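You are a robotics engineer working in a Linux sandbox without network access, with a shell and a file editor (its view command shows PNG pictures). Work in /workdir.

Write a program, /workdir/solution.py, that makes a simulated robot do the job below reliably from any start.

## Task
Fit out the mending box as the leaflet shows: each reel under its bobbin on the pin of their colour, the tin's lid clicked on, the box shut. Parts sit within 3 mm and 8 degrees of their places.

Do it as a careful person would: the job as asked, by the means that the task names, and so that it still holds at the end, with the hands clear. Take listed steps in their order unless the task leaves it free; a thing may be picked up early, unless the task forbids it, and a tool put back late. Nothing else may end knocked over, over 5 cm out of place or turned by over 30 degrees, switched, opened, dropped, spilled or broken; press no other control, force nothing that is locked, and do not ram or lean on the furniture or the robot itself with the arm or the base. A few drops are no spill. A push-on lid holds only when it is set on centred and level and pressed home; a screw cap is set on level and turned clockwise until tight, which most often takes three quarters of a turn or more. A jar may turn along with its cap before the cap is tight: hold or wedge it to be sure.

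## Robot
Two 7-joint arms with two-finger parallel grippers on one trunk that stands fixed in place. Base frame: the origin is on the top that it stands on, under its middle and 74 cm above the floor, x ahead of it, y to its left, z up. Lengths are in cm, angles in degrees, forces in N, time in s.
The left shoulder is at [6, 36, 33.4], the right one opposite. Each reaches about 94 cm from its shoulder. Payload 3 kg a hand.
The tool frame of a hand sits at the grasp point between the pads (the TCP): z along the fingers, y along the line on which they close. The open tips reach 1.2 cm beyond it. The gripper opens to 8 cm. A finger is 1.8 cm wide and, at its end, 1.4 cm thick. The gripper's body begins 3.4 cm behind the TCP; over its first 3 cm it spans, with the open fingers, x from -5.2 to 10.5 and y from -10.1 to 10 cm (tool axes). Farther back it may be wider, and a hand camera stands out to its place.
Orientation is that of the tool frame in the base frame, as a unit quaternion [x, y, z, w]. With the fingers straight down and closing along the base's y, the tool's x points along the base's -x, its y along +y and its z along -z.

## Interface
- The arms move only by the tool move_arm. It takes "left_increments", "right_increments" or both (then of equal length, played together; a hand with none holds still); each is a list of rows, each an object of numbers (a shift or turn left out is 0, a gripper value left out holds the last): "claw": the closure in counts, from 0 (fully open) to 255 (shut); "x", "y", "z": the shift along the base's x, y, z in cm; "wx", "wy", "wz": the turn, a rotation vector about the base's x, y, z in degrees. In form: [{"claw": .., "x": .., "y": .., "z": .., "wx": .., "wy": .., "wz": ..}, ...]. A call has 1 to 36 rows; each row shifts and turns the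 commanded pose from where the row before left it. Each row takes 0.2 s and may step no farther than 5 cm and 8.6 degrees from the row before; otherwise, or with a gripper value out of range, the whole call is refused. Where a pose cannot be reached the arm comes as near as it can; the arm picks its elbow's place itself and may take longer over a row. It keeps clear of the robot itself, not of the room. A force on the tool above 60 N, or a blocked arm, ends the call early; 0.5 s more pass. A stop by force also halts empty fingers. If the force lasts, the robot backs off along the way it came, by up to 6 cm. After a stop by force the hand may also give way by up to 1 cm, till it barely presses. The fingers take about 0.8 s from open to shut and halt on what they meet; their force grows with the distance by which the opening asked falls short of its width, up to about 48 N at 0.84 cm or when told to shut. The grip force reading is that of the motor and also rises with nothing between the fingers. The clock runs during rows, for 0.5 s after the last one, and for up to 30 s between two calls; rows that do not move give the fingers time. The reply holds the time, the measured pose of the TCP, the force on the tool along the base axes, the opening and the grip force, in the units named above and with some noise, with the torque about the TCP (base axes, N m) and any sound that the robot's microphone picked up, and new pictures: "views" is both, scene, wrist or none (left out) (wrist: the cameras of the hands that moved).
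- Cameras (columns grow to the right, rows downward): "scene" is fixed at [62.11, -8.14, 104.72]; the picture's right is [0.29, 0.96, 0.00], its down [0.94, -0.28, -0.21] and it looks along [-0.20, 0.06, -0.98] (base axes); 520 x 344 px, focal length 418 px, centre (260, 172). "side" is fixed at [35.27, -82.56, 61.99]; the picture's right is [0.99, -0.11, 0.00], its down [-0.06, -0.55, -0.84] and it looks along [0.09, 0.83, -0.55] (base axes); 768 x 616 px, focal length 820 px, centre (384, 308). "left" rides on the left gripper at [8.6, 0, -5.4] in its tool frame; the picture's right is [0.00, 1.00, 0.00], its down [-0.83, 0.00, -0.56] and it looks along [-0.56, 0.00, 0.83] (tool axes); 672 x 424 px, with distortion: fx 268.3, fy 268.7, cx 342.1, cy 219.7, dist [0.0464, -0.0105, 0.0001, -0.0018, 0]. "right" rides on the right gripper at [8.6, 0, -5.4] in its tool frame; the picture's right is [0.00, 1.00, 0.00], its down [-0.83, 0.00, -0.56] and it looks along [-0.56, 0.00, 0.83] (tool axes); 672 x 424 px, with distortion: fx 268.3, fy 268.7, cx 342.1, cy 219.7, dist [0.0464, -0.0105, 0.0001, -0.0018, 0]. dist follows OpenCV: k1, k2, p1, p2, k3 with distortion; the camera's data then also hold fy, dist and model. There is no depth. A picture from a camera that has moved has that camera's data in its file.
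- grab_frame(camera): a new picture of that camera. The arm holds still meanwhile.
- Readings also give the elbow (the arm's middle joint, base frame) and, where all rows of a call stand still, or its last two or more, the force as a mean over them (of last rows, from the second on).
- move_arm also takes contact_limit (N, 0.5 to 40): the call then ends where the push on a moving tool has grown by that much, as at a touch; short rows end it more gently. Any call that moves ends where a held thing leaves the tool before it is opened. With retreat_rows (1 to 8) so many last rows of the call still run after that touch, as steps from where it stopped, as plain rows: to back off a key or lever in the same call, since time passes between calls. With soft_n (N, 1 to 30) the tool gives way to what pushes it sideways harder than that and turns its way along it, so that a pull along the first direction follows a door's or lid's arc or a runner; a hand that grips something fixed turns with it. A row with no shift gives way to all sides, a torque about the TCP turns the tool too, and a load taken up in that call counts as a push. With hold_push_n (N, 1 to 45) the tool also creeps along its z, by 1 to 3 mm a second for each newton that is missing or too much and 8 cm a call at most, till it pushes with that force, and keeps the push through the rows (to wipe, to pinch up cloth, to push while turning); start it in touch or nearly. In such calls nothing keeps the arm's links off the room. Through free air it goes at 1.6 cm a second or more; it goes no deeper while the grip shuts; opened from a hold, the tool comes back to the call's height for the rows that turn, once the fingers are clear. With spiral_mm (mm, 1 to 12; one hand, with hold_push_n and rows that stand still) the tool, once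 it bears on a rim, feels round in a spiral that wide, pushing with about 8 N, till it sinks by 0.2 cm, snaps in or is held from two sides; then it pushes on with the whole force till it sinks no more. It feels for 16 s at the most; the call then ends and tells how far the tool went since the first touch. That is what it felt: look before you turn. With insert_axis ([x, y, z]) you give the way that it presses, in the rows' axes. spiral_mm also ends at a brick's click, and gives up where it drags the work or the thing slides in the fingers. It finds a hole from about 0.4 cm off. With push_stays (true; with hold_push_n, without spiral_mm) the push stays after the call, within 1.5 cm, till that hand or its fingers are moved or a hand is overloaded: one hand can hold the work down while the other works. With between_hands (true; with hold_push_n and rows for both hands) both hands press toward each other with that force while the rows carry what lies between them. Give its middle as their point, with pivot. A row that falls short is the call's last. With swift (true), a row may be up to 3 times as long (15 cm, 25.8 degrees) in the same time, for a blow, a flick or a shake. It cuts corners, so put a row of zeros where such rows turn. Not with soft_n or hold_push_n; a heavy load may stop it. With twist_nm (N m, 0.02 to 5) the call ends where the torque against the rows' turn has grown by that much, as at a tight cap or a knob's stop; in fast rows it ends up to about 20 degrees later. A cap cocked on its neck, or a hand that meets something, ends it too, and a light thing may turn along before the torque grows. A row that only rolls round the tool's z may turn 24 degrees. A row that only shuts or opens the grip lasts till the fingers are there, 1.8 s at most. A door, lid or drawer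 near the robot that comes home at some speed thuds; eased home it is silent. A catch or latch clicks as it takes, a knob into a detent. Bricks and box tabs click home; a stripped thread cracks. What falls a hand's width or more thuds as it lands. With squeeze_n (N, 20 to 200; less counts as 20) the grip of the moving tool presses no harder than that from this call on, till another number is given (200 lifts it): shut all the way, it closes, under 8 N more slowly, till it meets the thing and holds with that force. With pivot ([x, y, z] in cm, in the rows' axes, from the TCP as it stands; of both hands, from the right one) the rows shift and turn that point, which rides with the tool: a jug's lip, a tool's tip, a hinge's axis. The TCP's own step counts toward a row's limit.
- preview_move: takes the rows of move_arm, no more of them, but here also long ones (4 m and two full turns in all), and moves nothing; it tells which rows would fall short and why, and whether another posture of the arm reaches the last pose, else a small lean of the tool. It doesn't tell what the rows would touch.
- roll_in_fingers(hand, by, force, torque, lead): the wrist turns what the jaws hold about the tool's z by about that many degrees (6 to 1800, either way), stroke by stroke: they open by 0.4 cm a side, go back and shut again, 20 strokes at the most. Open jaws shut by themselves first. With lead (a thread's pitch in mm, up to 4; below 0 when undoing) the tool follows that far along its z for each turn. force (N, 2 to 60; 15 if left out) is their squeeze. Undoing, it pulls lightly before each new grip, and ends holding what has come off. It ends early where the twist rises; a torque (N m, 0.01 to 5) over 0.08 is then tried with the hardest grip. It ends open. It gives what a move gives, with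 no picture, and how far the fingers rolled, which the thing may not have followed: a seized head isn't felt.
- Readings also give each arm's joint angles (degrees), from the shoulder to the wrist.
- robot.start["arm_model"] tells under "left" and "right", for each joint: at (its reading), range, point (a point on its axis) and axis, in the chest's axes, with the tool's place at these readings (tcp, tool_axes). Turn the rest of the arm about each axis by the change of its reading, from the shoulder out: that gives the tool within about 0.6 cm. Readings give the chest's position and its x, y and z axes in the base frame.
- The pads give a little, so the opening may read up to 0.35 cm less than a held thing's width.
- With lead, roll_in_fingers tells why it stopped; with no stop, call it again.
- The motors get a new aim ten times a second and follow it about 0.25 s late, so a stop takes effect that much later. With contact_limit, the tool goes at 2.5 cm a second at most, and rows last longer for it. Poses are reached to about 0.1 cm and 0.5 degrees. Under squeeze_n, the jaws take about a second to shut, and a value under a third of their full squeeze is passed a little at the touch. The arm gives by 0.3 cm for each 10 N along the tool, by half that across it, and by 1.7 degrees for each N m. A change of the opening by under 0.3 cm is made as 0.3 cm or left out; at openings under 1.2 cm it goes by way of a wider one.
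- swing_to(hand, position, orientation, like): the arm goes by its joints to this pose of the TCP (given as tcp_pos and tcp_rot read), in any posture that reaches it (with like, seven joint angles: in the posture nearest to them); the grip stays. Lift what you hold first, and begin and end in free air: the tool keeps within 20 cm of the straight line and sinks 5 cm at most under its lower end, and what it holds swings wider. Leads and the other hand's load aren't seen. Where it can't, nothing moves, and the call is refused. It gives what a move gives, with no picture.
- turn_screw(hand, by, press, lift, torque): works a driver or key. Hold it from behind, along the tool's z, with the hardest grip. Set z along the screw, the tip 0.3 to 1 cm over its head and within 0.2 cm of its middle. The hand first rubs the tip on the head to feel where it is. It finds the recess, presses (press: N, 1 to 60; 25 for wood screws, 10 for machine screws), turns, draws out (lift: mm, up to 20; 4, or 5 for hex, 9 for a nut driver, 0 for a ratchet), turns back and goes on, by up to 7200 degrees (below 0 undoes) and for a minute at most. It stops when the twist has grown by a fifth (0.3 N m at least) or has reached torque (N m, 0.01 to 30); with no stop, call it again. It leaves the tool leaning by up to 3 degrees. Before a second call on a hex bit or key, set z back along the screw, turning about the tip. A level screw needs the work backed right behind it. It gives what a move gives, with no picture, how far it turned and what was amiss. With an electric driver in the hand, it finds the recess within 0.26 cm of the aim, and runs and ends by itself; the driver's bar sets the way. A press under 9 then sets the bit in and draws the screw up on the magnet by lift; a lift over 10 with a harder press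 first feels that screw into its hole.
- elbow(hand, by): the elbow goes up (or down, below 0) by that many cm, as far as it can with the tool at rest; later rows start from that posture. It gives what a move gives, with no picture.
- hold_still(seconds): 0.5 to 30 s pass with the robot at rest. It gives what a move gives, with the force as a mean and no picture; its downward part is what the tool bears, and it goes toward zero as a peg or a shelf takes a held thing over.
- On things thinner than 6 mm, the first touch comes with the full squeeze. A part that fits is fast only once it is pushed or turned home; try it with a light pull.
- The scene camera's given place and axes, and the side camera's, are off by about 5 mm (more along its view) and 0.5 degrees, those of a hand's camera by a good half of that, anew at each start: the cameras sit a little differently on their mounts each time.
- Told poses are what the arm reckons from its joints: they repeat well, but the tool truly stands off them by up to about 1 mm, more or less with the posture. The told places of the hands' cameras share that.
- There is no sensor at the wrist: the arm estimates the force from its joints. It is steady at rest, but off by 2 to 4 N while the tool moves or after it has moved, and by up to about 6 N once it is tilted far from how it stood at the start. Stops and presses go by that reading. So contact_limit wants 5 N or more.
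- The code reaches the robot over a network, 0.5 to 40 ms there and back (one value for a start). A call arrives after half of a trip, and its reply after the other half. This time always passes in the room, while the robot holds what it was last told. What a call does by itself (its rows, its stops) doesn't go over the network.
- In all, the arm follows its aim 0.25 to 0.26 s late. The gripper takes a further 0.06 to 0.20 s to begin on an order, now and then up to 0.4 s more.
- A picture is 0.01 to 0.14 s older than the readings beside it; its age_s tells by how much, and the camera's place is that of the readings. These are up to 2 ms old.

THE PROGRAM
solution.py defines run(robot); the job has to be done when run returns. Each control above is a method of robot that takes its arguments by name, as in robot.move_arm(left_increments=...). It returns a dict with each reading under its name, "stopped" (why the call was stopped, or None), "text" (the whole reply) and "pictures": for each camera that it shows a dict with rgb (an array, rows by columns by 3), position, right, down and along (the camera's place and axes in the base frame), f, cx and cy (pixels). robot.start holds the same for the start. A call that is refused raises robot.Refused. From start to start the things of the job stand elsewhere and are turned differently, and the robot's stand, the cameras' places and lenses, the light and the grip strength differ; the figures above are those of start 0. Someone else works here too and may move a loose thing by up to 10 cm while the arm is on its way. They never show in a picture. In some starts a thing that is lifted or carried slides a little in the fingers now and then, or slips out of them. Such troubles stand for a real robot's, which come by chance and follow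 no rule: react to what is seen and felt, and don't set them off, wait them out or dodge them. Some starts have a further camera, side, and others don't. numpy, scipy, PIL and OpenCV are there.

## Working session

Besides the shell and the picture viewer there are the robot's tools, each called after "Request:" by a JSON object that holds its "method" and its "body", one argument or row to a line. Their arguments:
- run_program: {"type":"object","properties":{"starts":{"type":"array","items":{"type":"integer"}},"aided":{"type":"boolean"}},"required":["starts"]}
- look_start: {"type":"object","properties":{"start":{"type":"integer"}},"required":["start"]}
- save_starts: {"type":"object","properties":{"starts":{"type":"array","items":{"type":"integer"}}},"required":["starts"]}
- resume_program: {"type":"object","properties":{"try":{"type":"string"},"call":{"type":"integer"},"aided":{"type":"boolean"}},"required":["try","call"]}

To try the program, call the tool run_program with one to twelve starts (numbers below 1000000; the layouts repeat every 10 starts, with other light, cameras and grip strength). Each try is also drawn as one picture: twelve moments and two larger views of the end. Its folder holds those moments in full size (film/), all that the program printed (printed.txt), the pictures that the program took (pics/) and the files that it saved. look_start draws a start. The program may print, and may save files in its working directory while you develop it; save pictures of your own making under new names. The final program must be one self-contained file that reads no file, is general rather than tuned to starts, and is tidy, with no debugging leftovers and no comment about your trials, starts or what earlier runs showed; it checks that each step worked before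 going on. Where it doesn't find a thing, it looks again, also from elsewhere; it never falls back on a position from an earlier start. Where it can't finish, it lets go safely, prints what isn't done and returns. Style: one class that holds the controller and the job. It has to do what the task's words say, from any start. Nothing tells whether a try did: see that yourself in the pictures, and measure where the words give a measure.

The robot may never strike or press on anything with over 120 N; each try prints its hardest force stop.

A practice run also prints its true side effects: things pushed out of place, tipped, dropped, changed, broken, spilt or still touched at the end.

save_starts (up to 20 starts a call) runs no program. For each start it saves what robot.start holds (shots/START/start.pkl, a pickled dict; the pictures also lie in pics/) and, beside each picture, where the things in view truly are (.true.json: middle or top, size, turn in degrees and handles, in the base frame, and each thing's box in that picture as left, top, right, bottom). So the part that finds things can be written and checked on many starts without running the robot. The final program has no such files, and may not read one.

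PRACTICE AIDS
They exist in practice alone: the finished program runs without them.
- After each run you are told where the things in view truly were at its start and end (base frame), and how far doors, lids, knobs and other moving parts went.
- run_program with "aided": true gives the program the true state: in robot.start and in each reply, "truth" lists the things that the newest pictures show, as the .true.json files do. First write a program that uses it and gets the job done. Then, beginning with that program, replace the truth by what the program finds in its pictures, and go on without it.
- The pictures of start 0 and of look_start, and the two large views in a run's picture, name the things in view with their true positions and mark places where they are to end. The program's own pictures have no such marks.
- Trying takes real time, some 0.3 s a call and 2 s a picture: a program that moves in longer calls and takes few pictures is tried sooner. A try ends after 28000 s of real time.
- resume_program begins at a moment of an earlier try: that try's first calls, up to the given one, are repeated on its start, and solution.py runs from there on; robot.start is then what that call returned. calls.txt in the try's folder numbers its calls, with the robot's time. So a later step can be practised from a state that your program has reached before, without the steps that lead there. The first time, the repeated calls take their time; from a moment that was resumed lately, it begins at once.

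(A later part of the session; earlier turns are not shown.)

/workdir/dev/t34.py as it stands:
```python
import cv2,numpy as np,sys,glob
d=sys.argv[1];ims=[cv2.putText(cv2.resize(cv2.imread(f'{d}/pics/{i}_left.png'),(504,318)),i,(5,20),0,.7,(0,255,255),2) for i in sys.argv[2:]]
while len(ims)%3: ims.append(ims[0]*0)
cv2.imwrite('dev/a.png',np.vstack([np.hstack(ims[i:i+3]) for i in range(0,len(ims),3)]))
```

View /workdir/dev/a.png

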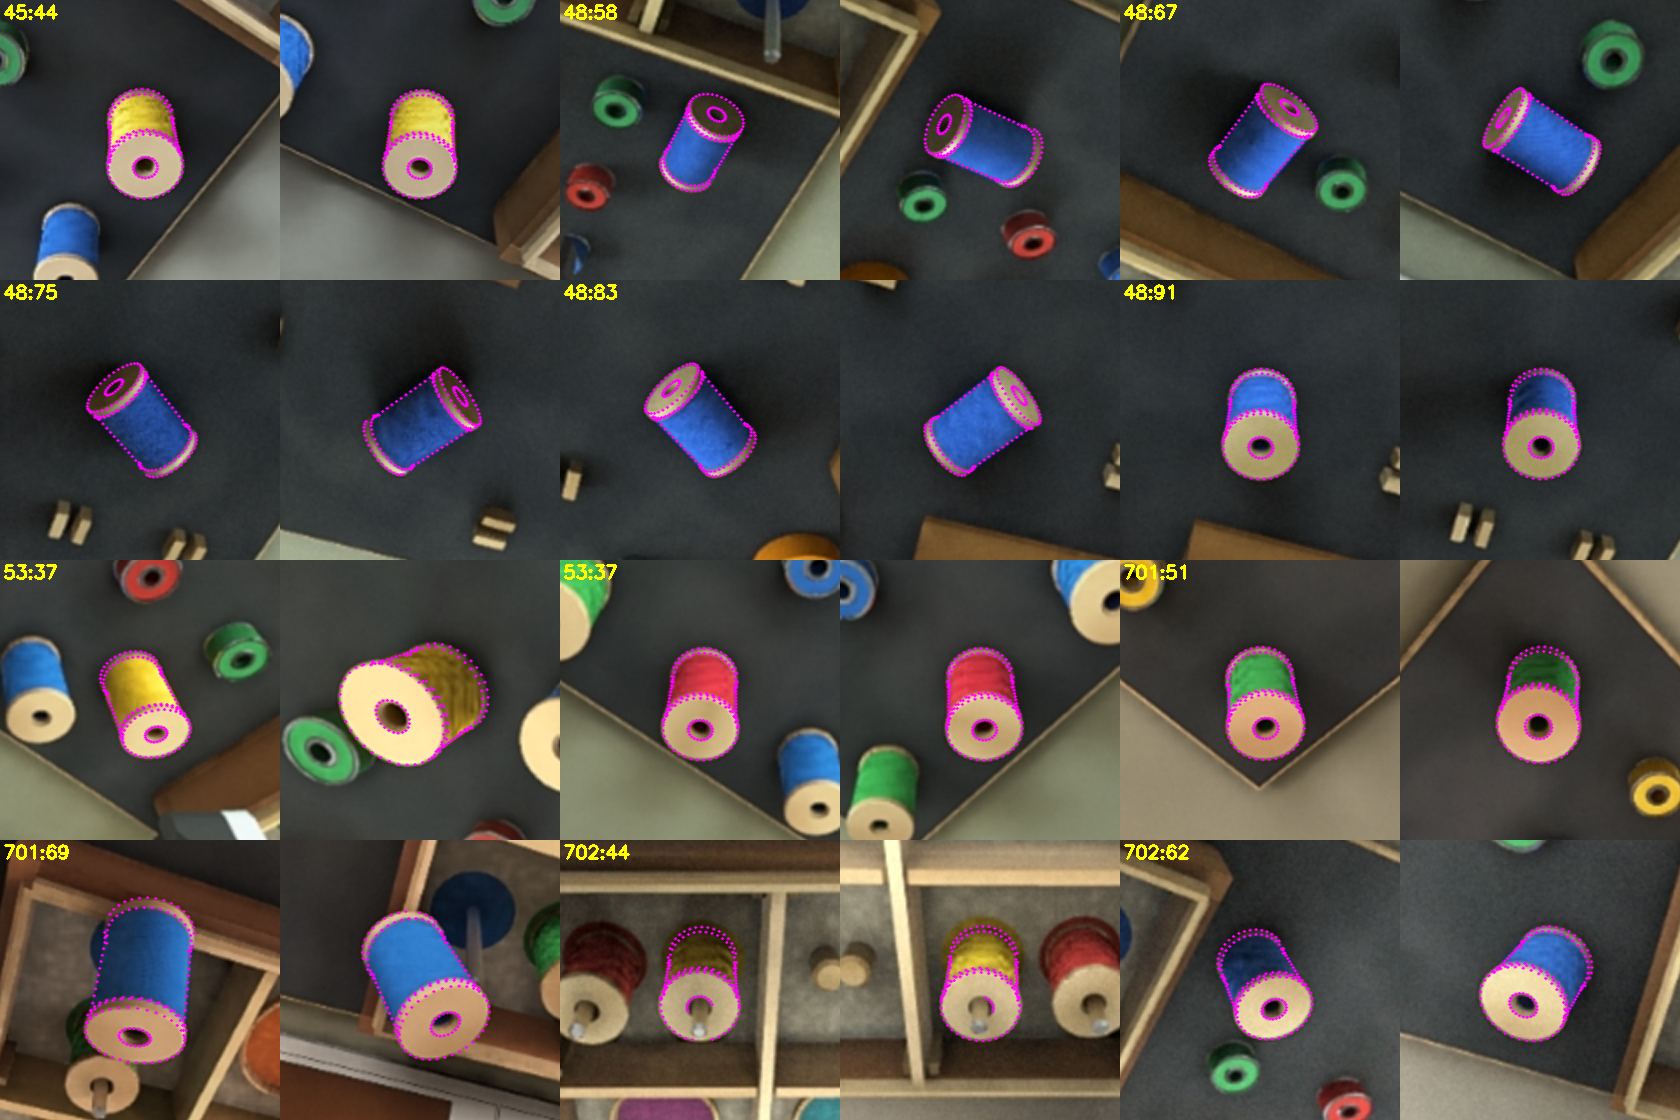

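```bash
cd /workdir; python3 dev/t34.py runs/038_start96 050 052 055 059 062 067 070 075 078; sed -n 108,172p src/b_shapes.py; cat runs/038_start96/calls.txt | sed -n 38,75p | tr '\n' ';'
```

```text
def divider_shape(half, notches, notch_z):
    """A board 3 cm high and 0.4 cm thick, with notches from its middle to the height notch_z."""
    edges, patches = [], []
    for side in (-1, 1):
        y, face, end = 0.2 * side, (0, side, 0), (side, 0, 0)
        for z, way in ((0, -UP), (3, UP)):
            gaps = [x + d for x in notches for d in (-0.35, 0.35)] if z == notch_z else []
            stops = [0.1 - half, *gaps, half - 0.1]
            for a, b in zip(stops[::2], stops[1::2]):
                edges.append(straight((a, y, z), (b, y, z), way, face, 0.4))
        for x in (-half, half):
            edges.append(straight((x, y, 0.3), (x, y, 2.7), face, (x, 0, 0), 0.3))
        for x in notches:
            for d in (-0.23, 0.23):
                edges.append(straight((x + d, y, 1.5), (x + d, y, 0.3 + 0.8 * notch_z), face, face, 0.3))
        patches.append(patch(grid(span(half - 0.5, 1.3), [y], [1, 2.4]), face, "ply cream"))
        patches.append(patch(grid([half * side], [0], [1.5]), end, "ply"))
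    patches.append(patch(grid(span(half - 0.5, 2.6), [0], [3]), UP, "ply pale"))
    return make_shape(edges, patches, [brick(0, 0, 0, 3, half, 0.2)], "ply", 180)


def lid_shape():
    knob = turned("wood", [(1.5, 4.25, 1, "wood"), (1.5, 5.31, 1, ""), (1.2, 5.6, 1, "wood pale"), (0, 5.6, 0, "")],
                  [(3.15, 5.31, 1.5)])
    edges = [border(12.8, 8.3, 3.15, other=(1, 0)), border(12.8, 8.3, 0, (1, 0), (0, -1)), knob.edges]
    top = patch(grid([-11.8, -8, -4.5, 4.5, 8, 11.8], [-7.3, -3.5, 3.5, 7.3], [3.15]), UP, "brown")
    return make_shape(edges, [top, top, knob.patches], [brick(0, 0, 0, 3.15, 12.8, 8.3)] + knob.blocks, "wood", 180)


# The box's frame is in the middle of its floor, with the pins on the side of +y.
PINS = {"red": -9.9, "yellow": -6.3, "green": 6.3, "blue": 9.9}
SEATS = {"purple": (-8.1, 2.41), "teal": (0.0, 2.41), "orange": (8.1, 2.51)}
ROW = 3.85
PEG_X, WAX_X, CROSSING_X = -1.8, 1.7, 4.0
PIN_TOP, LIP_TOP, WALL_TOP, BOX_FOOT = 4.9, 3.4, 2.7, -0.52


def box_shape():
    edges = [border(12, 7.5, 0.02), border(12, 7.5, WALL_TOP, (-1, 0), (-1, 0)), border(12, 7.5, LIP_TOP),
             border(12.22, 7.72, LIP_TOP), border(12.8, 8.3, WALL_TOP)]
    patches = [patch(grid([-10.5, -5.5, -2, 2, 5.5, 10.5], [0.8], [0]), UP, "pale")]
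    blocks = [drum(PEG_X, ROW, 0, 1.4, 0.6), drum(WAX_X, ROW, 0, 0.5, 1.57)]
    edges += [hoop(WAX_X, ROW, 0.49, r) for r in (1.41, 1.57)]
    for colour, x in PINS.items():
        edges.append(hoop(x, ROW, 0.02, 1.545))
        patches.append(disc(x, ROW, 0.02, 1.545, colour))
        blocks.append(drum(x, ROW, 0, PIN_TOP, 0.35))
    for colour, (x, radius) in SEATS.items():
        edges += [hoop(x, -ROW, 0.495, r) for r in (radius, radius - 0.14)]
        patches.append(disc(x, -ROW, 0.5, radius, colour.replace("teal", "aqua")))
        blocks.append(drum(x, -ROW, 0, 0.5, radius))
    for side in (-1, 1):
        blocks += [brick(12.4 * side, 0, BOX_FOOT, WALL_TOP, 0.4, 8.3), brick(12.17 * side, 0, 0, LIP_TOP, 0.17, 7.85),
                   brick(0, 7.9 * side, BOX_FOOT, WALL_TOP, 12.8, 0.4), brick(0, 7.67 * side, 0, LIP_TOP, 12.35, 0.17)]
        for d in (-0.46, 0.46):
            blocks.append(brick(11.75 * side, d, 0, 2.4, 0.25, 0.23))
            blocks += [brick(x + d, 7.25 * side, 0, 2.4, 0.23, 0.25) for x in (-CROSSING_X, CROSSING_X)]
    return make_shape(edges, patches, blocks, "aqua", 360)


BOX = box_shape()
BOX_LID = lid_shape()
DIVIDER_FEET = [brick(x, y, 0, 0.8, 0.7, 0.25) for x in (-5.5, 5.5) for y in (-0.5, 0.5)]
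38 91.2 s grab_frame;39 91.8 s preview_move;40 94.3 s move_arm;41 94.3 s grab_frame;42 98.6 s move_arm;43 98.6 s grab_frame;44 100.1 s move_arm;45 100.1 s grab_frame;46 101.3 s move_arm;47 108.0 s move_arm;48 108.1 s grab_frame;49 109.8 s move_arm;50 112.3 s move_arm;51 112.3 s grab_frame;52 113.2 s move_arm;53 113.9 s move_arm;54 115.2 s move_arm;55 115.3 s grab_frame;56 116.1 s move_arm;57 117.7 s move_arm;58 117.7 s grab_frame;59 118.6 s move_arm;60 119.3 s move_arm;61 120.8 s move_arm;62 120.8 s grab_frame;63 121.8 s move_arm;64 123.3 s move_arm;65 123.4 s grab_frame;66 124.2 s move_arm;67 125.8 s move_arm;68 127.2 s move_arm;69 127.2 s grab_frame;70 133.0 s move_arm;71 135.9 s move_arm;72 136.6 s move_arm;73 137.3 s move_arm;74 138.7 s move_arm;75 139.9 s move_arm;
```

View /workdir/dev/a.png

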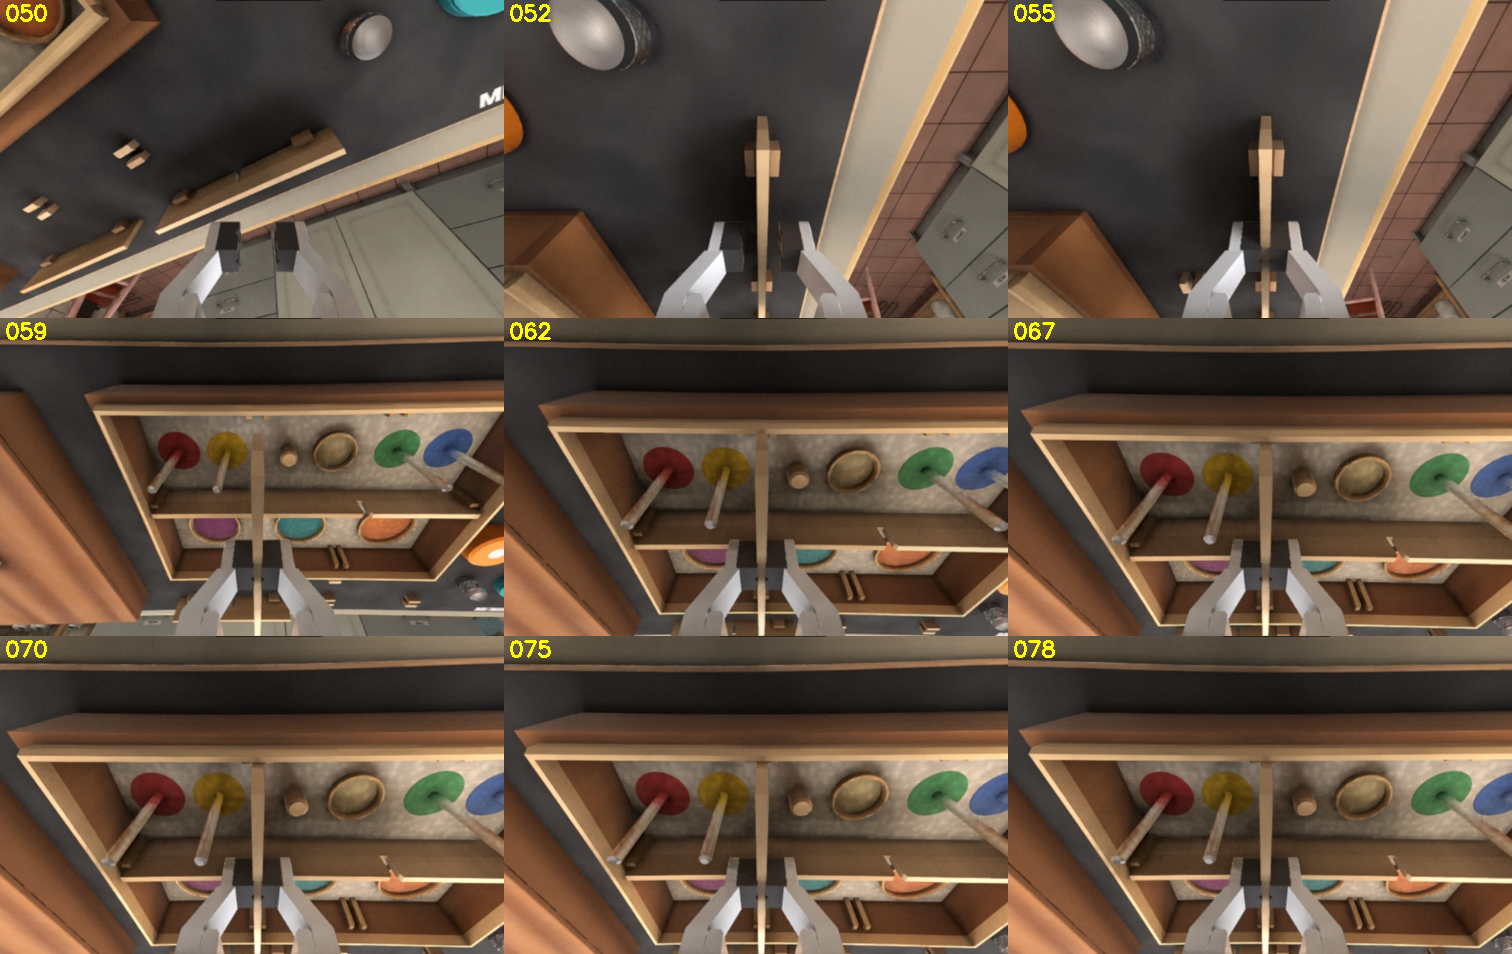

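Request:
{"method": "run_program", "body": {
  "starts": [104,105,106,107,108,109,110,111,112,113,114,115]
}}

```text
start 104: the program ran to its end; ended at 557 s after 361 calls; force stops 0; side effects: none; picture: runs/039_start104/film.png
truly, at the start (base frame, cm): long divider middle [51.6, 0.1, 1.6], turned 42.0 degrees; short divider middle [49.9, -8.8, 1.6], turned 42.0 degrees; short divider middle [63.7, 3.5, 1.6], turned 42.0 degrees; red cotton reel middle [60.6, 34.3, 1.9], turned 42.0 degrees; red wound bobbin middle [60.3, 26.0, 0.7], turned 42.0 degrees; yellow cotton reel middle [52.1, 26.7, 1.9], turned 42.0 degrees; yellow wound bobbin middle [68.9, 33.6, 0.7], turned 42.0 degrees; green cotton reel middle [64.9, 38.1, 1.9], turned 42.0 degrees; green wound bobbin middle [56.1, 22.2, 0.7], turned 42.0 degrees; blue cotton reel middle [56.3, 30.5, 1.9], turned 42.0 degrees; blue wound bobbin middle [64.6, 29.8, 0.7], turned 42.0 degrees; pincushion middle [72.7, 27.6, 1.8], turned 42.0 degrees; round tape measure middle [61.5, 17.6, 1.0], turned 42.0 degrees; thread wax cake middle [77.7, 22.0, 1.0], turned 42.0 degrees; button tin middle [67.1, 22.6, 1.2], turned 42.0 degrees; thimble middle [68.3, 13.7, 1.2], turned 42.0 degrees
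truly, at the end (base frame, cm): long divider middle [43.1, 9.8, 2.1], turned 42.0 degrees; short divider middle [46.1, 12.6, 2.1], turned 132.0 degrees; short divider middle [40.1, 7.2, 2.1], turned 132.0 degrees; red cotton reel middle [33.2, 6.1, 2.4], turned -23.0 degrees; red wound bobbin middle [33.1, 6.1, 4.8], turned -30.0 degrees; yellow cotton reel middle [35.8, 8.5, 2.4], turned 94.0 degrees; yellow wound bobbin middle [35.8, 8.5, 4.8], turned -24.0 degrees; green cotton reel middle [45.2, 17.0, 2.4], turned -65.0 degrees; green wound bobbin middle [45.1, 16.9, 4.8], turned 29.0 degrees; blue cotton reel middle [47.9, 19.4, 2.4], turned 93.0 degrees; blue wound bobbin middle [47.9, 19.3, 4.8], turned -40.0 degrees; pincushion middle [39.6, 1.6, 2.3], turned -95.0 degrees; round tape measure middle [51.6, 12.4, 1.5], turned -77.0 degrees; thread wax cake middle [41.7, 13.9, 1.5], turned -41.0 degrees; button tin middle [45.6, 7.1, 1.7], turned -86.0 degrees; thimble middle [39.2, 11.5, 1.7], turned -14.0 degrees

start 105: the program ran to its end; ended at 565 s after 362 calls; force stops 0; side effects: none; picture: runs/039_start105/film.png
truly, at the start (base frame, cm): long divider middle [51.1, -3.2, 1.5], turned 42.0 degrees; short divider middle [49.5, -12.1, 1.5], turned 42.0 degrees; short divider middle [63.1, 0.4, 1.5], turned 42.0 degrees; red cotton reel middle [59.6, 31.1, 1.8], turned 42.0 degrees; red wound bobbin middle [59.5, 22.8, 0.6], turned 42.0 degrees; yellow cotton reel middle [51.2, 23.4, 1.8], turned 42.0 degrees; yellow wound bobbin middle [67.9, 30.5, 0.6], turned 42.0 degrees; green cotton reel middle [63.8, 34.9, 1.8], turned 42.0 degrees; green wound bobbin middle [55.3, 19.0, 0.6], turned 42.0 degrees; blue cotton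 reel middle [55.4, 27.2, 1.8], turned 42.0 degrees; blue wound bobbin middle [63.7, 26.7, 0.6], turned 42.0 degrees; pincushion middle [71.8, 24.6, 1.8], turned 42.0 degrees; round tape measure middle [60.7, 14.5, 0.9], turned 42.0 degrees; thread wax cake middle [76.8, 19.1, 0.9], turned 42.0 degrees; button tin middle [66.2, 19.5, 1.2], turned 42.0 degrees; thimble middle [67.6, 10.6, 1.1], turned 42.0 degrees
truly, at the end (base frame, cm): long divider middle [42.4, 7.0, 2.0], turned 42.0 degrees; short divider middle [45.3, 9.7, 2.0], turned 133.0 degrees; short divider middle [39.4, 4.3, 2.0], turned 132.0 degrees; red cotton reel middle [32.5, 3.1, 2.3], turned -27.0 degrees; red wound bobbin middle [32.5, 3.2, 4.7], turned -31.0 degrees; yellow cotton reel middle [35.2, 5.6, 2.3], turned 98.0 degrees; yellow wound bobbin middle [35.2, 5.6, 4.7], turned -30.0 degrees; green cotton reel middle [44.5, 14.1, 2.3], turned -45.0 degrees; green wound bobbin middle [44.4, 14.1, 4.7], turned 39.0 degrees; blue cotton reel middle [47.1, 16.5, 2.3], turned -82.0 degrees; blue wound bobbin middle [47.1, 16.6, 4.7], turned -31.0 degrees; pincushion middle [39.0, -1.3, 2.3], turned -86.0 degrees; round tape measure middle [51.0, 9.6, 1.4], turned 27.0 degrees; thread wax cake middle [41.0, 11.1, 1.4], turned -36.0 degrees; button tin middle [45.0, 4.2, 1.7], turned -86.0 degrees; thimble middle [38.5, 8.7, 1.6], turned -9.0 degrees

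start 106: the program ran to its end; ended at 552 s after 361 calls; force stops 0; side effects: none; picture: runs/039_start106/film.png
truly, at the start (base frame, cm): long divider middle [51.0, -2.9, 1.8], turned 42.0 degrees; short divider middle [49.3, -11.8, 1.8], turned 42.0 degrees; short divider middle [63.0, 0.5, 1.8], turned 42.0 degrees; red cotton reel middle [59.8, 31.3, 2.1], turned 42.0 degrees; red wound bobbin middle [59.6, 23.0, 0.9], turned 42.0 degrees; yellow cotton reel middle [51.4, 23.7, 2.1], turned 42.0 degrees; yellow wound bobbin middle [68.1, 30.6, 0.9], turned 42.0 degrees; green cotton reel middle [64.1, 35.1, 2.1], turned 42.0 degrees; green wound bobbin middle [55.4, 19.2, 0.9], turned 42.0 degrees; blue cotton reel middle [55.6, 27.5, 2.1], turned 42.0 degrees; blue wound bobbin middle [63.9, 26.8, 0.9], turned 42.0 degrees; pincushion middle [71.9, 24.7, 2.1], turned 42.0 degrees; round tape measure middle [60.8, 14.7, 1.2], turned 42.0 degrees; thread wax cake middle [77.0, 19.1, 1.2], turned 42.0 degrees; button tin middle [66.4, 19.7, 1.5], turned 42.0 degrees; thimble middle [67.7, 10.8, 1.4], turned 42.0 degrees
truly, at the end (base frame, cm): long divider middle [42.2, 7.0, 2.3], turned 42.0 degrees; short divider middle [45.2, 9.7, 2.3], turned 132.0 degrees; short divider middle [39.2, 4.3, 2.3], turned 132.0 degrees; red cotton reel middle [32.3, 3.2, 2.6], turned -32.0 degrees; red wound bobbin middle [32.2, 3.2, 5.0], turned -31.0 degrees; yellow cotton reel middle [34.9, 5.6, 2.6], turned 94.0 degrees; yellow wound bobbin middle [34.9, 5.6, 5.0], turned -24.0 degrees; green cotton reel middle [44.3, 14.1, 2.6], turned -50.0 degrees; green wound bobbin middle [44.3, 14.1, 5.0], turned -25.0 degrees; blue cotton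 reel middle [47.0, 16.5, 2.6], turned 94.0 degrees; blue wound bobbin middle [47.0, 16.5, 5.0], turned -31.0 degrees; pincushion middle [38.7, -1.4, 2.6], turned 10.0 degrees; round tape measure middle [50.8, 9.5, 1.7], turned 18.0 degrees; thread wax cake middle [40.9, 11.0, 1.7], turned -40.0 degrees; button tin middle [44.8, 4.1, 2.0], turned 9.0 degrees; thimble middle [38.3, 8.6, 1.9], turned 166.0 degrees

start 107: the program ran to its end; ended at 541 s after 354 calls; force stops 0; side effects: none; picture: runs/039_start107/film.png
truly, at the start (base frame, cm): long divider middle [45.3, -6.4, 2.0], turned 40.0 degrees; short divider middle [43.3, -15.2, 2.0], turned 40.0 degrees; short divider middle [57.5, -3.5, 2.0], turned 40.0 degrees; red cotton reel middle [55.5, 27.4, 2.3], turned 40.0 degrees; red wound bobbin middle [55.0, 19.1, 1.1], turned 40.0 degrees; yellow cotton reel middle [46.7, 20.1, 2.3], turned 40.0 degrees; yellow wound bobbin middle [63.7, 26.4, 1.1], turned 40.0 degrees; green cotton reel middle [59.9, 31.0, 2.3], turned 40.0 degrees; green wound bobbin middle [50.6, 15.5, 1.1], turned 40.0 degrees; blue cotton reel middle [51.1, 23.8, 2.3], turned 40.0 degrees; blue wound bobbin middle [59.3, 22.8, 1.1], turned 40.0 degrees; pincushion middle [67.3, 20.3, 2.3], turned 40.0 degrees; round tape measure middle [55.8, 10.8, 1.4], turned 40.0 degrees; thread wax cake middle [72.1, 14.6, 1.4], turned 40.0 degrees; button tin middle [61.6, 15.5, 1.7], turned 40.0 degrees; thimble middle [62.5, 6.6, 1.6], turned 40.0 degrees
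truly, at the end (base frame, cm): long divider middle [36.9, 4.0, 2.5], turned 40.0 degrees; short divider middle [40.0, 6.6, 2.5], turned 130.0 degrees; short divider middle [33.9, 1.5, 2.5], turned 130.0 degrees; red cotton reel middle [26.9, 0.6, 2.8], turned -23.0 degrees; red wound bobbin middle [26.9, 0.6, 5.2], turned -27.0 degrees; yellow cotton reel middle [29.7, 3.0, 2.8], turned 94.0 degrees; yellow wound bobbin middle [29.6, 2.9, 5.2], turned -35.0 degrees; green cotton reel middle [39.4, 11.0, 2.8], turned -50.0 degrees; green wound bobbin middle [39.3, 11.0, 5.2], turned -40.0 degrees; blue cotton reel middle [42.1, 13.3, 2.8], turned 94.0 degrees; blue wound bobbin middle [42.1, 13.3, 5.2], turned -36.0 degrees; pincushion middle [33.3, -4.1, 2.8], turned 90.0 degrees; round tape measure middle [45.6, 6.2, 1.9], turned 18.0 degrees; thread wax cake middle [35.8, 8.0, 1.9], turned -40.0 degrees; button tin middle [39.4, 1.1, 2.2], turned 18.0 degrees; thimble middle [33.1, 5.8, 2.1], turned -14.0 degrees

start 108: the program ran to its end; ended at 566 s after 359 calls; force stops 0; side effects: none; picture: runs/039_start108/film.png
truly, at the start (base frame, cm): long divider middle [52.4, -1.8, 2.1], turned 43.0 degrees; short divider middle [50.9, -10.7, 2.1], turned 43.0 degrees; short divider middle [64.3, 1.9, 2.1], turned 43.0 degrees; red cotton reel middle [60.3, 32.6, 2.4], turned 43.0 degrees; red wound bobbin middle [60.3, 24.3, 1.2], turned 43.0 degrees; yellow cotton reel middle [52.0, 24.8, 2.4], turned 43.0 degrees; yellow wound bobbin middle [68.5, 32.2, 1.2], turned 43.0 degrees; green cotton reel middle [64.4, 36.5, 2.4], turned 43.0 degrees; green wound bobbin middle [56.1, 20.4, 1.2], turned 43.0 degrees; blue cotton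 reel middle [56.1, 28.7, 2.4], turned 43.0 degrees; blue wound bobbin middle [64.4, 28.3, 1.2], turned 43.0 degrees; pincushion middle [72.6, 26.3, 2.3], turned 43.0 degrees; round tape measure middle [61.7, 16.0, 1.5], turned 43.0 degrees; thread wax cake middle [77.7, 20.9, 1.5], turned 43.0 degrees; button tin middle [67.1, 21.2, 1.7], turned 43.0 degrees; thimble middle [68.7, 12.3, 1.7], turned 43.0 degrees
truly, at the end (base frame, cm): long divider middle [43.5, 7.9, 2.6], turned 43.0 degrees; short divider middle [46.4, 10.7, 2.6], turned 133.0 degrees; short divider middle [40.5, 5.1, 2.6], turned 133.0 degrees; red cotton reel middle [33.7, 3.9, 2.9], turned -27.0 degrees; red wound bobbin middle [33.7, 3.9, 5.3], turned -31.0 degrees; yellow cotton reel middle [36.3, 6.4, 2.9], turned 99.0 degrees; yellow wound bobbin middle [36.3, 6.4, 5.3], turned -30.0 degrees; green cotton reel middle [45.5, 15.0, 2.9], turned -45.0 degrees; green wound bobbin middle [45.5, 15.0, 5.3], turned -30.0 degrees; blue cotton reel middle [48.1, 17.5, 2.9], turned 99.0 degrees; blue wound bobbin middle [48.1, 17.5, 5.3], turned -31.0 degrees; pincushion middle [40.3, -0.4, 2.8], turned 94.0 degrees; round tape measure middle [52.0, 10.6, 2.0], turned -77.0 degrees; thread wax cake middle [42.1, 11.9, 2.0], turned -36.0 degrees; button tin middle [46.1, 5.2, 2.2], turned -86.0 degrees; thimble middle [39.6, 9.5, 2.2], turned -9.0 degrees

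start 109: the program ran to its end; ended at 604 s after 389 calls; force stops 0; side effects: none; picture: runs/039_start109/film.png
truly, at the start (base frame, cm): long divider middle [49.3, -5.3, 1.5], turned 41.0 degrees; short divider middle [47.4, -14.2, 1.5], turned 41.0 degrees; short divider middle [61.4, -2.2, 1.5], turned 41.0 degrees; red cotton reel middle [59.0, 28.6, 1.8], turned 41.0 degrees; red wound bobbin middle [58.6, 20.4, 0.6], turned 41.0 degrees; yellow cotton reel middle [50.3, 21.2, 1.8], turned 41.0 degrees; yellow wound bobbin middle [67.2, 27.8, 0.6], turned 41.0 degrees; green cotton reel middle [63.3, 32.3, 1.8], turned 41.0 degrees; green wound bobbin middle [54.2, 16.7, 0.6], turned 41.0 degrees; blue cotton reel middle [54.7, 24.9, 1.8], turned 41.0 degrees; blue wound bobbin middle [62.9, 24.1, 0.6], turned 41.0 degrees; pincushion middle [70.9, 21.7, 1.7], turned 41.0 degrees; round tape measure middle [59.5, 12.0, 0.9], turned 41.0 degrees; thread wax cake middle [75.8, 16.0, 0.9], turned 41.0 degrees; button tin middle [65.2, 16.9, 1.1], turned 41.0 degrees; thimble middle [66.3, 7.9, 1.1], turned 41.0 degrees
truly, at the end (base frame, cm): long divider middle [40.8, 4.9, 2.0], turned 40.0 degrees; short divider middle [43.9, 7.4, 2.0], turned 130.0 degrees; short divider middle [37.7, 2.3, 2.0], turned 130.0 degrees; red cotton reel middle [30.7, 1.5, 2.3], turned -33.0 degrees; red wound bobbin middle [30.7, 1.5, 4.7], turned -34.0 degrees; yellow cotton reel middle [33.4, 3.8, 2.3], turned 91.0 degrees; yellow wound bobbin middle [33.4, 3.8, 4.7], turned -32.0 degrees; green cotton reel middle [43.2, 11.8, 2.3], turned -50.0 degrees; green wound bobbin middle [43.2, 11.9, 4.7], turned -30.0 degrees; blue cotton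 reel middle [45.9, 14.2, 2.3], turned 94.0 degrees; blue wound bobbin middle [45.9, 14.2, 4.7], turned -29.0 degrees; pincushion middle [37.1, -3.3, 2.2], turned -165.0 degrees; round tape measure middle [49.5, 7.1, 1.4], turned 17.0 degrees; thread wax cake middle [39.6, 8.9, 1.4], turned -38.0 degrees; button tin middle [43.3, 1.9, 1.6], turned 46.0 degrees; thimble middle [36.9, 6.7, 1.6], turned -18.0 degrees
button tin: it slipped out of the fingers

start 110: the program ran to its end; ended at 544 s after 347 calls; force stops 0; side effects: none; picture: runs/039_start110/film.png
truly, at the start (base frame, cm): long divider middle [43.1, -8.1, 2.4], turned 39.0 degrees; short divider middle [41.0, -16.9, 2.4], turned 39.0 degrees; short divider middle [55.3, -5.3, 2.4], turned 39.0 degrees; red cotton reel middle [53.7, 25.6, 2.7], turned 39.0 degrees; red wound bobbin middle [53.0, 17.4, 1.5], turned 39.0 degrees; yellow cotton reel middle [44.8, 18.4, 2.7], turned 39.0 degrees; yellow wound bobbin middle [61.9, 24.5, 1.5], turned 39.0 degrees; green cotton reel middle [58.1, 29.2, 2.7], turned 39.0 degrees; green wound bobbin middle [48.6, 13.8, 1.5], turned 39.0 degrees; blue cotton reel middle [49.3, 22.0, 2.7], turned 39.0 degrees; blue wound bobbin middle [57.5, 20.9, 1.5], turned 39.0 degrees; pincushion middle [65.4, 18.4, 2.6], turned 39.0 degrees; round tape measure middle [53.8, 9.0, 1.8], turned 39.0 degrees; thread wax cake middle [70.2, 12.6, 1.8], turned 39.0 degrees; button tin middle [59.6, 13.7, 2.0], turned 39.0 degrees; thimble middle [60.5, 4.7, 2.0], turned 39.0 degrees
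truly, at the end (base frame, cm): long divider middle [35.0, 2.1, 2.9], turned 39.0 degrees; short divider middle [38.1, 4.6, 2.9], turned 129.0 degrees; short divider middle [31.9, -0.4, 2.9], turned 129.0 degrees; red cotton reel middle [24.8, -1.2, 3.2], turned -23.0 degrees; red wound bobbin middle [24.8, -1.1, 5.6], turned -22.0 degrees; yellow cotton reel middle [27.7, 1.1, 3.2], turned 94.0 degrees; yellow wound bobbin middle [27.6, 1.1, 5.6], turned -26.0 degrees; green cotton reel middle [37.5, 8.9, 3.2], turned -50.0 degrees; green wound bobbin middle [37.5, 9.0, 5.6], turned -35.0 degrees; blue cotton reel middle [40.3, 11.3, 3.2], turned 94.0 degrees; blue wound bobbin middle [40.2, 11.2, 5.6], turned -30.0 degrees; pincushion middle [31.0, -6.0, 3.1], turned 89.0 degrees; round tape measure middle [43.7, 4.1, 2.3], turned -73.0 degrees; thread wax cake middle [33.9, 6.1, 2.3], turned -32.0 degrees; button tin middle [37.4, -0.8, 2.5], turned -82.0 degrees; thimble middle [31.2, 3.9, 2.5], turned -14.0 degrees

start 111: the program ran to its end; ended at 543 s after 350 calls; force stops 0; side effects: none; picture: runs/039_start111/film.png
truly, at the start (base frame, cm): long divider middle [44.9, -5.7, 2.1], turned 40.0 degrees; short divider middle [42.9, -14.6, 2.1], turned 40.0 degrees; short divider middle [57.1, -2.8, 2.1], turned 40.0 degrees; red cotton reel middle [55.0, 28.1, 2.4], turned 40.0 degrees; red wound bobbin middle [54.5, 19.8, 1.2], turned 40.0 degrees; yellow cotton reel middle [46.3, 20.8, 2.4], turned 40.0 degrees; yellow wound bobbin middle [63.3, 27.1, 1.2], turned 40.0 degrees; green cotton reel middle [59.4, 31.7, 2.4], turned 40.0 degrees; green wound bobbin middle [50.1, 16.2, 1.2], turned 40.0 degrees; blue cotton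 reel middle [50.7, 24.4, 2.4], turned 40.0 degrees; blue wound bobbin middle [58.9, 23.5, 1.2], turned 40.0 degrees; pincushion middle [66.9, 21.0, 2.3], turned 40.0 degrees; round tape measure middle [55.4, 11.4, 1.5], turned 40.0 degrees; thread wax cake middle [71.7, 15.3, 1.5], turned 40.0 degrees; button tin middle [61.1, 16.2, 1.7], turned 40.0 degrees; thimble middle [62.1, 7.3, 1.7], turned 40.0 degrees
truly, at the end (base frame, cm): long divider middle [36.5, 4.5, 2.6], turned 40.0 degrees; short divider middle [39.6, 7.1, 2.6], turned 130.0 degrees; short divider middle [33.5, 2.1, 2.6], turned 130.0 degrees; red cotton reel middle [26.4, 1.2, 2.9], turned -37.0 degrees; red wound bobbin middle [26.4, 1.3, 5.3], turned -34.0 degrees; yellow cotton reel middle [29.2, 3.5, 2.9], turned 93.0 degrees; yellow wound bobbin middle [29.2, 3.5, 5.3], turned -16.0 degrees; green cotton reel middle [38.9, 11.6, 2.9], turned -51.0 degrees; green wound bobbin middle [38.9, 11.6, 5.3], turned -21.0 degrees; blue cotton reel middle [41.7, 13.9, 2.9], turned 94.0 degrees; blue wound bobbin middle [41.7, 13.9, 5.3], turned -28.0 degrees; pincushion middle [32.7, -3.5, 2.8], turned 9.0 degrees; round tape measure middle [45.2, 6.7, 2.0], turned 13.0 degrees; thread wax cake middle [35.3, 8.7, 2.0], turned -41.0 degrees; button tin middle [39.0, 1.7, 2.2], turned 17.0 degrees; thimble middle [32.6, 6.4, 2.2], turned -13.0 degrees

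start 112: the program ran to its end; ended at 556 s after 358 calls; force stops 0; side effects: none; picture: runs/039_start112/film.png
truly, at the start (base frame, cm): long divider middle [47.0, -6.0, 2.3], turned 38.0 degrees; short divider middle [44.7, -14.8, 2.3], turned 38.0 degrees; short divider middle [59.2, -3.4, 2.3], turned 38.0 degrees; red cotton reel middle [57.9, 27.5, 2.6], turned 38.0 degrees; red wound bobbin middle [57.1, 19.3, 1.4], turned 38.0 degrees; yellow cotton reel middle [48.9, 20.5, 2.6], turned 38.0 degrees; yellow wound bobbin middle [66.1, 26.4, 1.4], turned 38.0 degrees; green cotton reel middle [62.3, 31.1, 2.6], turned 38.0 degrees; green wound bobbin middle [52.7, 15.8, 1.4], turned 38.0 degrees; blue cotton reel middle [53.4, 24.0, 2.6], turned 38.0 degrees; blue wound bobbin middle [61.6, 22.8, 1.4], turned 38.0 degrees; pincushion middle [69.5, 20.2, 2.5], turned 38.0 degrees; round tape measure middle [57.8, 10.9, 1.7], turned 38.0 degrees; thread wax cake middle [74.2, 14.3, 1.7], turned 38.0 degrees; button tin middle [63.7, 15.6, 1.9], turned 38.0 degrees; thimble middle [64.4, 6.6, 1.9], turned 38.0 degrees
truly, at the end (base frame, cm): long divider middle [38.9, 4.4, 2.8], turned 39.0 degrees; short divider middle [42.1, 6.9, 2.8], turned 128.0 degrees; short divider middle [35.8, 1.9, 2.8], turned 129.0 degrees; red cotton reel middle [28.8, 1.2, 3.1], turned -32.0 degrees; red wound bobbin middle [28.8, 1.2, 5.5], turned -36.0 degrees; yellow cotton reel middle [31.6, 3.5, 3.1], turned 94.0 degrees; yellow wound bobbin middle [31.6, 3.4, 5.5], turned -34.0 degrees; green cotton reel middle [41.5, 11.3, 3.1], turned -50.0 degrees; green wound bobbin middle [41.5, 11.3, 5.5], turned -29.0 degrees; blue cotton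 reel middle [44.3, 13.6, 3.1], turned 89.0 degrees; blue wound bobbin middle [44.3, 13.6, 5.5], turned -35.0 degrees; pincushion middle [35.1, -3.7, 3.0], turned 89.0 degrees; round tape measure middle [47.7, 6.4, 2.2], turned -81.0 degrees; thread wax cake middle [37.9, 8.4, 2.2], turned -41.0 degrees; button tin middle [41.4, 1.4, 2.4], turned -91.0 degrees; thimble middle [35.2, 6.2, 2.4], turned -13.0 degrees

start 113: the program ran to its end; ended at 556 s after 359 calls; force stops 0; side effects: none; picture: runs/039_start113/film.png
truly, at the start (base frame, cm): long divider middle [46.4, -4.1, 2.0], turned 42.0 degrees; short divider middle [44.7, -13.0, 2.0], turned 42.0 degrees; short divider middle [58.4, -0.8, 2.0], turned 42.0 degrees; red cotton reel middle [55.4, 30.0, 2.3], turned 42.0 degrees; red wound bobbin middle [55.1, 21.8, 1.1], turned 42.0 degrees; yellow cotton reel middle [46.9, 22.5, 2.3], turned 42.0 degrees; yellow wound bobbin middle [63.7, 29.3, 1.1], turned 42.0 degrees; green cotton reel middle [59.7, 33.8, 2.3], turned 42.0 degrees; green wound bobbin middle [50.9, 18.0, 1.1], turned 42.0 degrees; blue cotton reel middle [51.2, 26.2, 2.3], turned 42.0 degrees; blue wound bobbin middle [59.4, 25.5, 1.1], turned 42.0 degrees; pincushion middle [67.5, 23.4, 2.3], turned 42.0 degrees; round tape measure middle [56.3, 13.4, 1.4], turned 42.0 degrees; thread wax cake middle [72.5, 17.8, 1.4], turned 42.0 degrees; button tin middle [61.9, 18.4, 1.7], turned 42.0 degrees; thimble middle [63.1, 9.5, 1.6], turned 42.0 degrees
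truly, at the end (base frame, cm): long divider middle [37.6, 5.9, 2.5], turned 42.0 degrees; short divider middle [40.5, 8.6, 2.5], turned 132.0 degrees; short divider middle [34.6, 3.3, 2.5], turned 132.0 degrees; red cotton reel middle [27.6, 2.1, 2.8], turned -32.0 degrees; red wound bobbin middle [27.6, 2.2, 5.2], turned -30.0 degrees; yellow cotton reel middle [30.2, 4.6, 2.8], turned 99.0 degrees; yellow wound bobbin middle [30.3, 4.5, 5.2], turned -30.0 degrees; green cotton reel middle [39.5, 13.0, 2.8], turned -50.0 degrees; green wound bobbin middle [39.6, 13.1, 5.2], turned -15.0 degrees; blue cotton reel middle [42.3, 15.5, 2.8], turned 94.0 degrees; blue wound bobbin middle [42.2, 15.5, 5.2], turned -30.0 degrees; pincushion middle [34.1, -2.4, 2.8], turned -85.0 degrees; round tape measure middle [46.0, 8.5, 1.9], turned -78.0 degrees; thread wax cake middle [36.1, 10.0, 1.9], turned -36.0 degrees; button tin middle [40.1, 3.2, 2.2], turned 102.0 degrees; thimble middle [33.6, 7.5, 2.1], turned -8.0 degrees

start 114: the program ran to its end; ended at 942 s after 1204 calls; force stops 0; side effects: none; picture: runs/039_start114/film.png
truly, at the start (base frame, cm): long divider middle [51.6, 0.1, 1.6], turned 42.0 degrees; short divider middle [49.9, -8.8, 1.6], turned 42.0 degrees; short divider middle [63.7, 3.5, 1.6], turned 42.0 degrees; red cotton reel middle [60.6, 34.3, 1.9], turned 42.0 degrees; red wound bobbin middle [60.3, 26.0, 0.7], turned 42.0 degrees; yellow cotton reel middle [52.1, 26.7, 1.9], turned 42.0 degrees; yellow wound bobbin middle [68.9, 33.6, 0.7], turned 42.0 degrees; green cotton reel middle [64.9, 38.1, 1.9], turned 42.0 degrees; green wound bobbin middle [56.1, 22.2, 0.7], turned 42.0 degrees; blue cotton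 reel middle [56.3, 30.5, 1.9], turned 42.0 degrees; blue wound bobbin middle [64.6, 29.8, 0.7], turned 42.0 degrees; pincushion middle [72.7, 27.6, 1.8], turned 42.0 degrees; round tape measure middle [61.5, 17.6, 1.0], turned 42.0 degrees; thread wax cake middle [77.7, 22.0, 1.0], turned 42.0 degrees; button tin middle [67.1, 22.6, 1.2], turned 42.0 degrees; thimble middle [68.3, 13.7, 1.2], turned 42.0 degrees
truly, at the end (base frame, cm): long divider middle [43.0, 10.1, 2.1], turned 42.0 degrees; short divider middle [46.0, 12.8, 2.1], turned 132.0 degrees; short divider middle [40.1, 7.4, 2.1], turned 132.0 degrees; red cotton reel middle [33.1, 6.3, 2.4], turned -35.0 degrees; red wound bobbin middle [33.1, 6.3, 4.8], turned -31.0 degrees; yellow cotton reel middle [35.8, 8.8, 2.4], turned 99.0 degrees; yellow wound bobbin middle [35.7, 8.8, 4.8], turned -30.0 degrees; green cotton reel middle [45.2, 17.2, 2.4], turned -59.0 degrees; green wound bobbin middle [45.1, 17.3, 4.8], turned -28.0 degrees; blue cotton reel middle [47.7, 19.6, 2.4], turned 93.0 degrees; blue wound bobbin middle [47.8, 19.6, 4.8], turned -40.0 degrees; pincushion middle [39.5, 1.9, 2.3], turned 179.0 degrees; round tape measure middle [61.5, 17.6, 1.0], turned 42.0 degrees; thread wax cake middle [41.6, 14.2, 1.5], turned -41.0 degrees; button tin middle [55.3, 23.3, 1.2], turned -75.0 degrees; thimble middle [39.1, 11.8, 1.7], turned -14.0 degrees
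button tin: it is no longer where it was
button tin: it did not go into its place
button tin: it did not go into its place
button tin: it is out of reach
button tin: it is out of reach
button tin: it is out of reach
Stopped, as the button tin could not be fitted. Not done: button tin, tape measure, tin's lid, box's lid

start 115: the program ran to its end; ended at 594 s after 382 calls; force stops 0; side effects: none; picture: runs/039_start115/film.png
truly, at the start (base frame, cm): long divider middle [51.1, -3.2, 1.5], turned 42.0 degrees; short divider middle [49.5, -12.1, 1.5], turned 42.0 degrees; short divider middle [63.1, 0.4, 1.5], turned 42.0 degrees; red cotton reel middle [59.6, 31.1, 1.8], turned 42.0 degrees; red wound bobbin middle [59.5, 22.8, 0.6], turned 42.0 degrees; yellow cotton reel middle [51.2, 23.4, 1.8], turned 42.0 degrees; yellow wound bobbin middle [67.9, 30.5, 0.6], turned 42.0 degrees; green cotton reel middle [63.8, 34.9, 1.8], turned 42.0 degrees; green wound bobbin middle [55.3, 19.0, 0.6], turned 42.0 degrees; blue cotton reel middle [55.4, 27.2, 1.8], turned 42.0 degrees; blue wound bobbin middle [63.7, 26.7, 0.6], turned 42.0 degrees; pincushion middle [71.8, 24.6, 1.8], turned 42.0 degrees; round tape measure middle [60.7, 14.5, 0.9], turned 42.0 degrees; thread wax cake middle [76.8, 19.1, 0.9], turned 42.0 degrees; button tin middle [66.2, 19.5, 1.2], turned 42.0 degrees; thimble middle [67.6, 10.6, 1.1], turned 42.0 degrees
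truly, at the end (base frame, cm): long divider middle [42.4, 6.5, 2.0], turned 42.0 degrees; short divider middle [39.4, 3.9, 2.0], turned 132.0 degrees; short divider middle [45.3, 9.3, 2.0], turned 132.0 degrees; red cotton reel middle [32.5, 2.8, 2.3], turned -29.0 degrees; red wound bobbin middle [32.5, 2.7, 4.7], turned -31.0 degrees; yellow cotton reel middle [35.2, 5.2, 2.3], turned 99.0 degrees; yellow wound bobbin middle [35.1, 5.1, 4.7], turned -35.0 degrees; green cotton reel middle [44.4, 13.7, 2.3], turned -50.0 degrees; green wound bobbin middle [44.5, 13.7, 4.7], turned -15.0 degrees; blue cotton reel middle [47.0, 16.1, 2.3], turned 99.0 degrees; blue wound bobbin middle [47.1, 16.2, 4.7], turned -31.0 degrees; pincushion middle [38.9, -1.8, 2.3], turned -86.0 degrees; round tape measure middle [50.9, 9.2, 1.4], turned -77.0 degrees; thread wax cake middle [41.0, 10.7, 1.4], turned -36.0 degrees; button tin middle [45.0, 3.8, 1.7], turned 9.0 degrees; thimble middle [38.4, 8.2, 1.6], turned -7.0 degrees
long divider: it slipped out of the fingers
```

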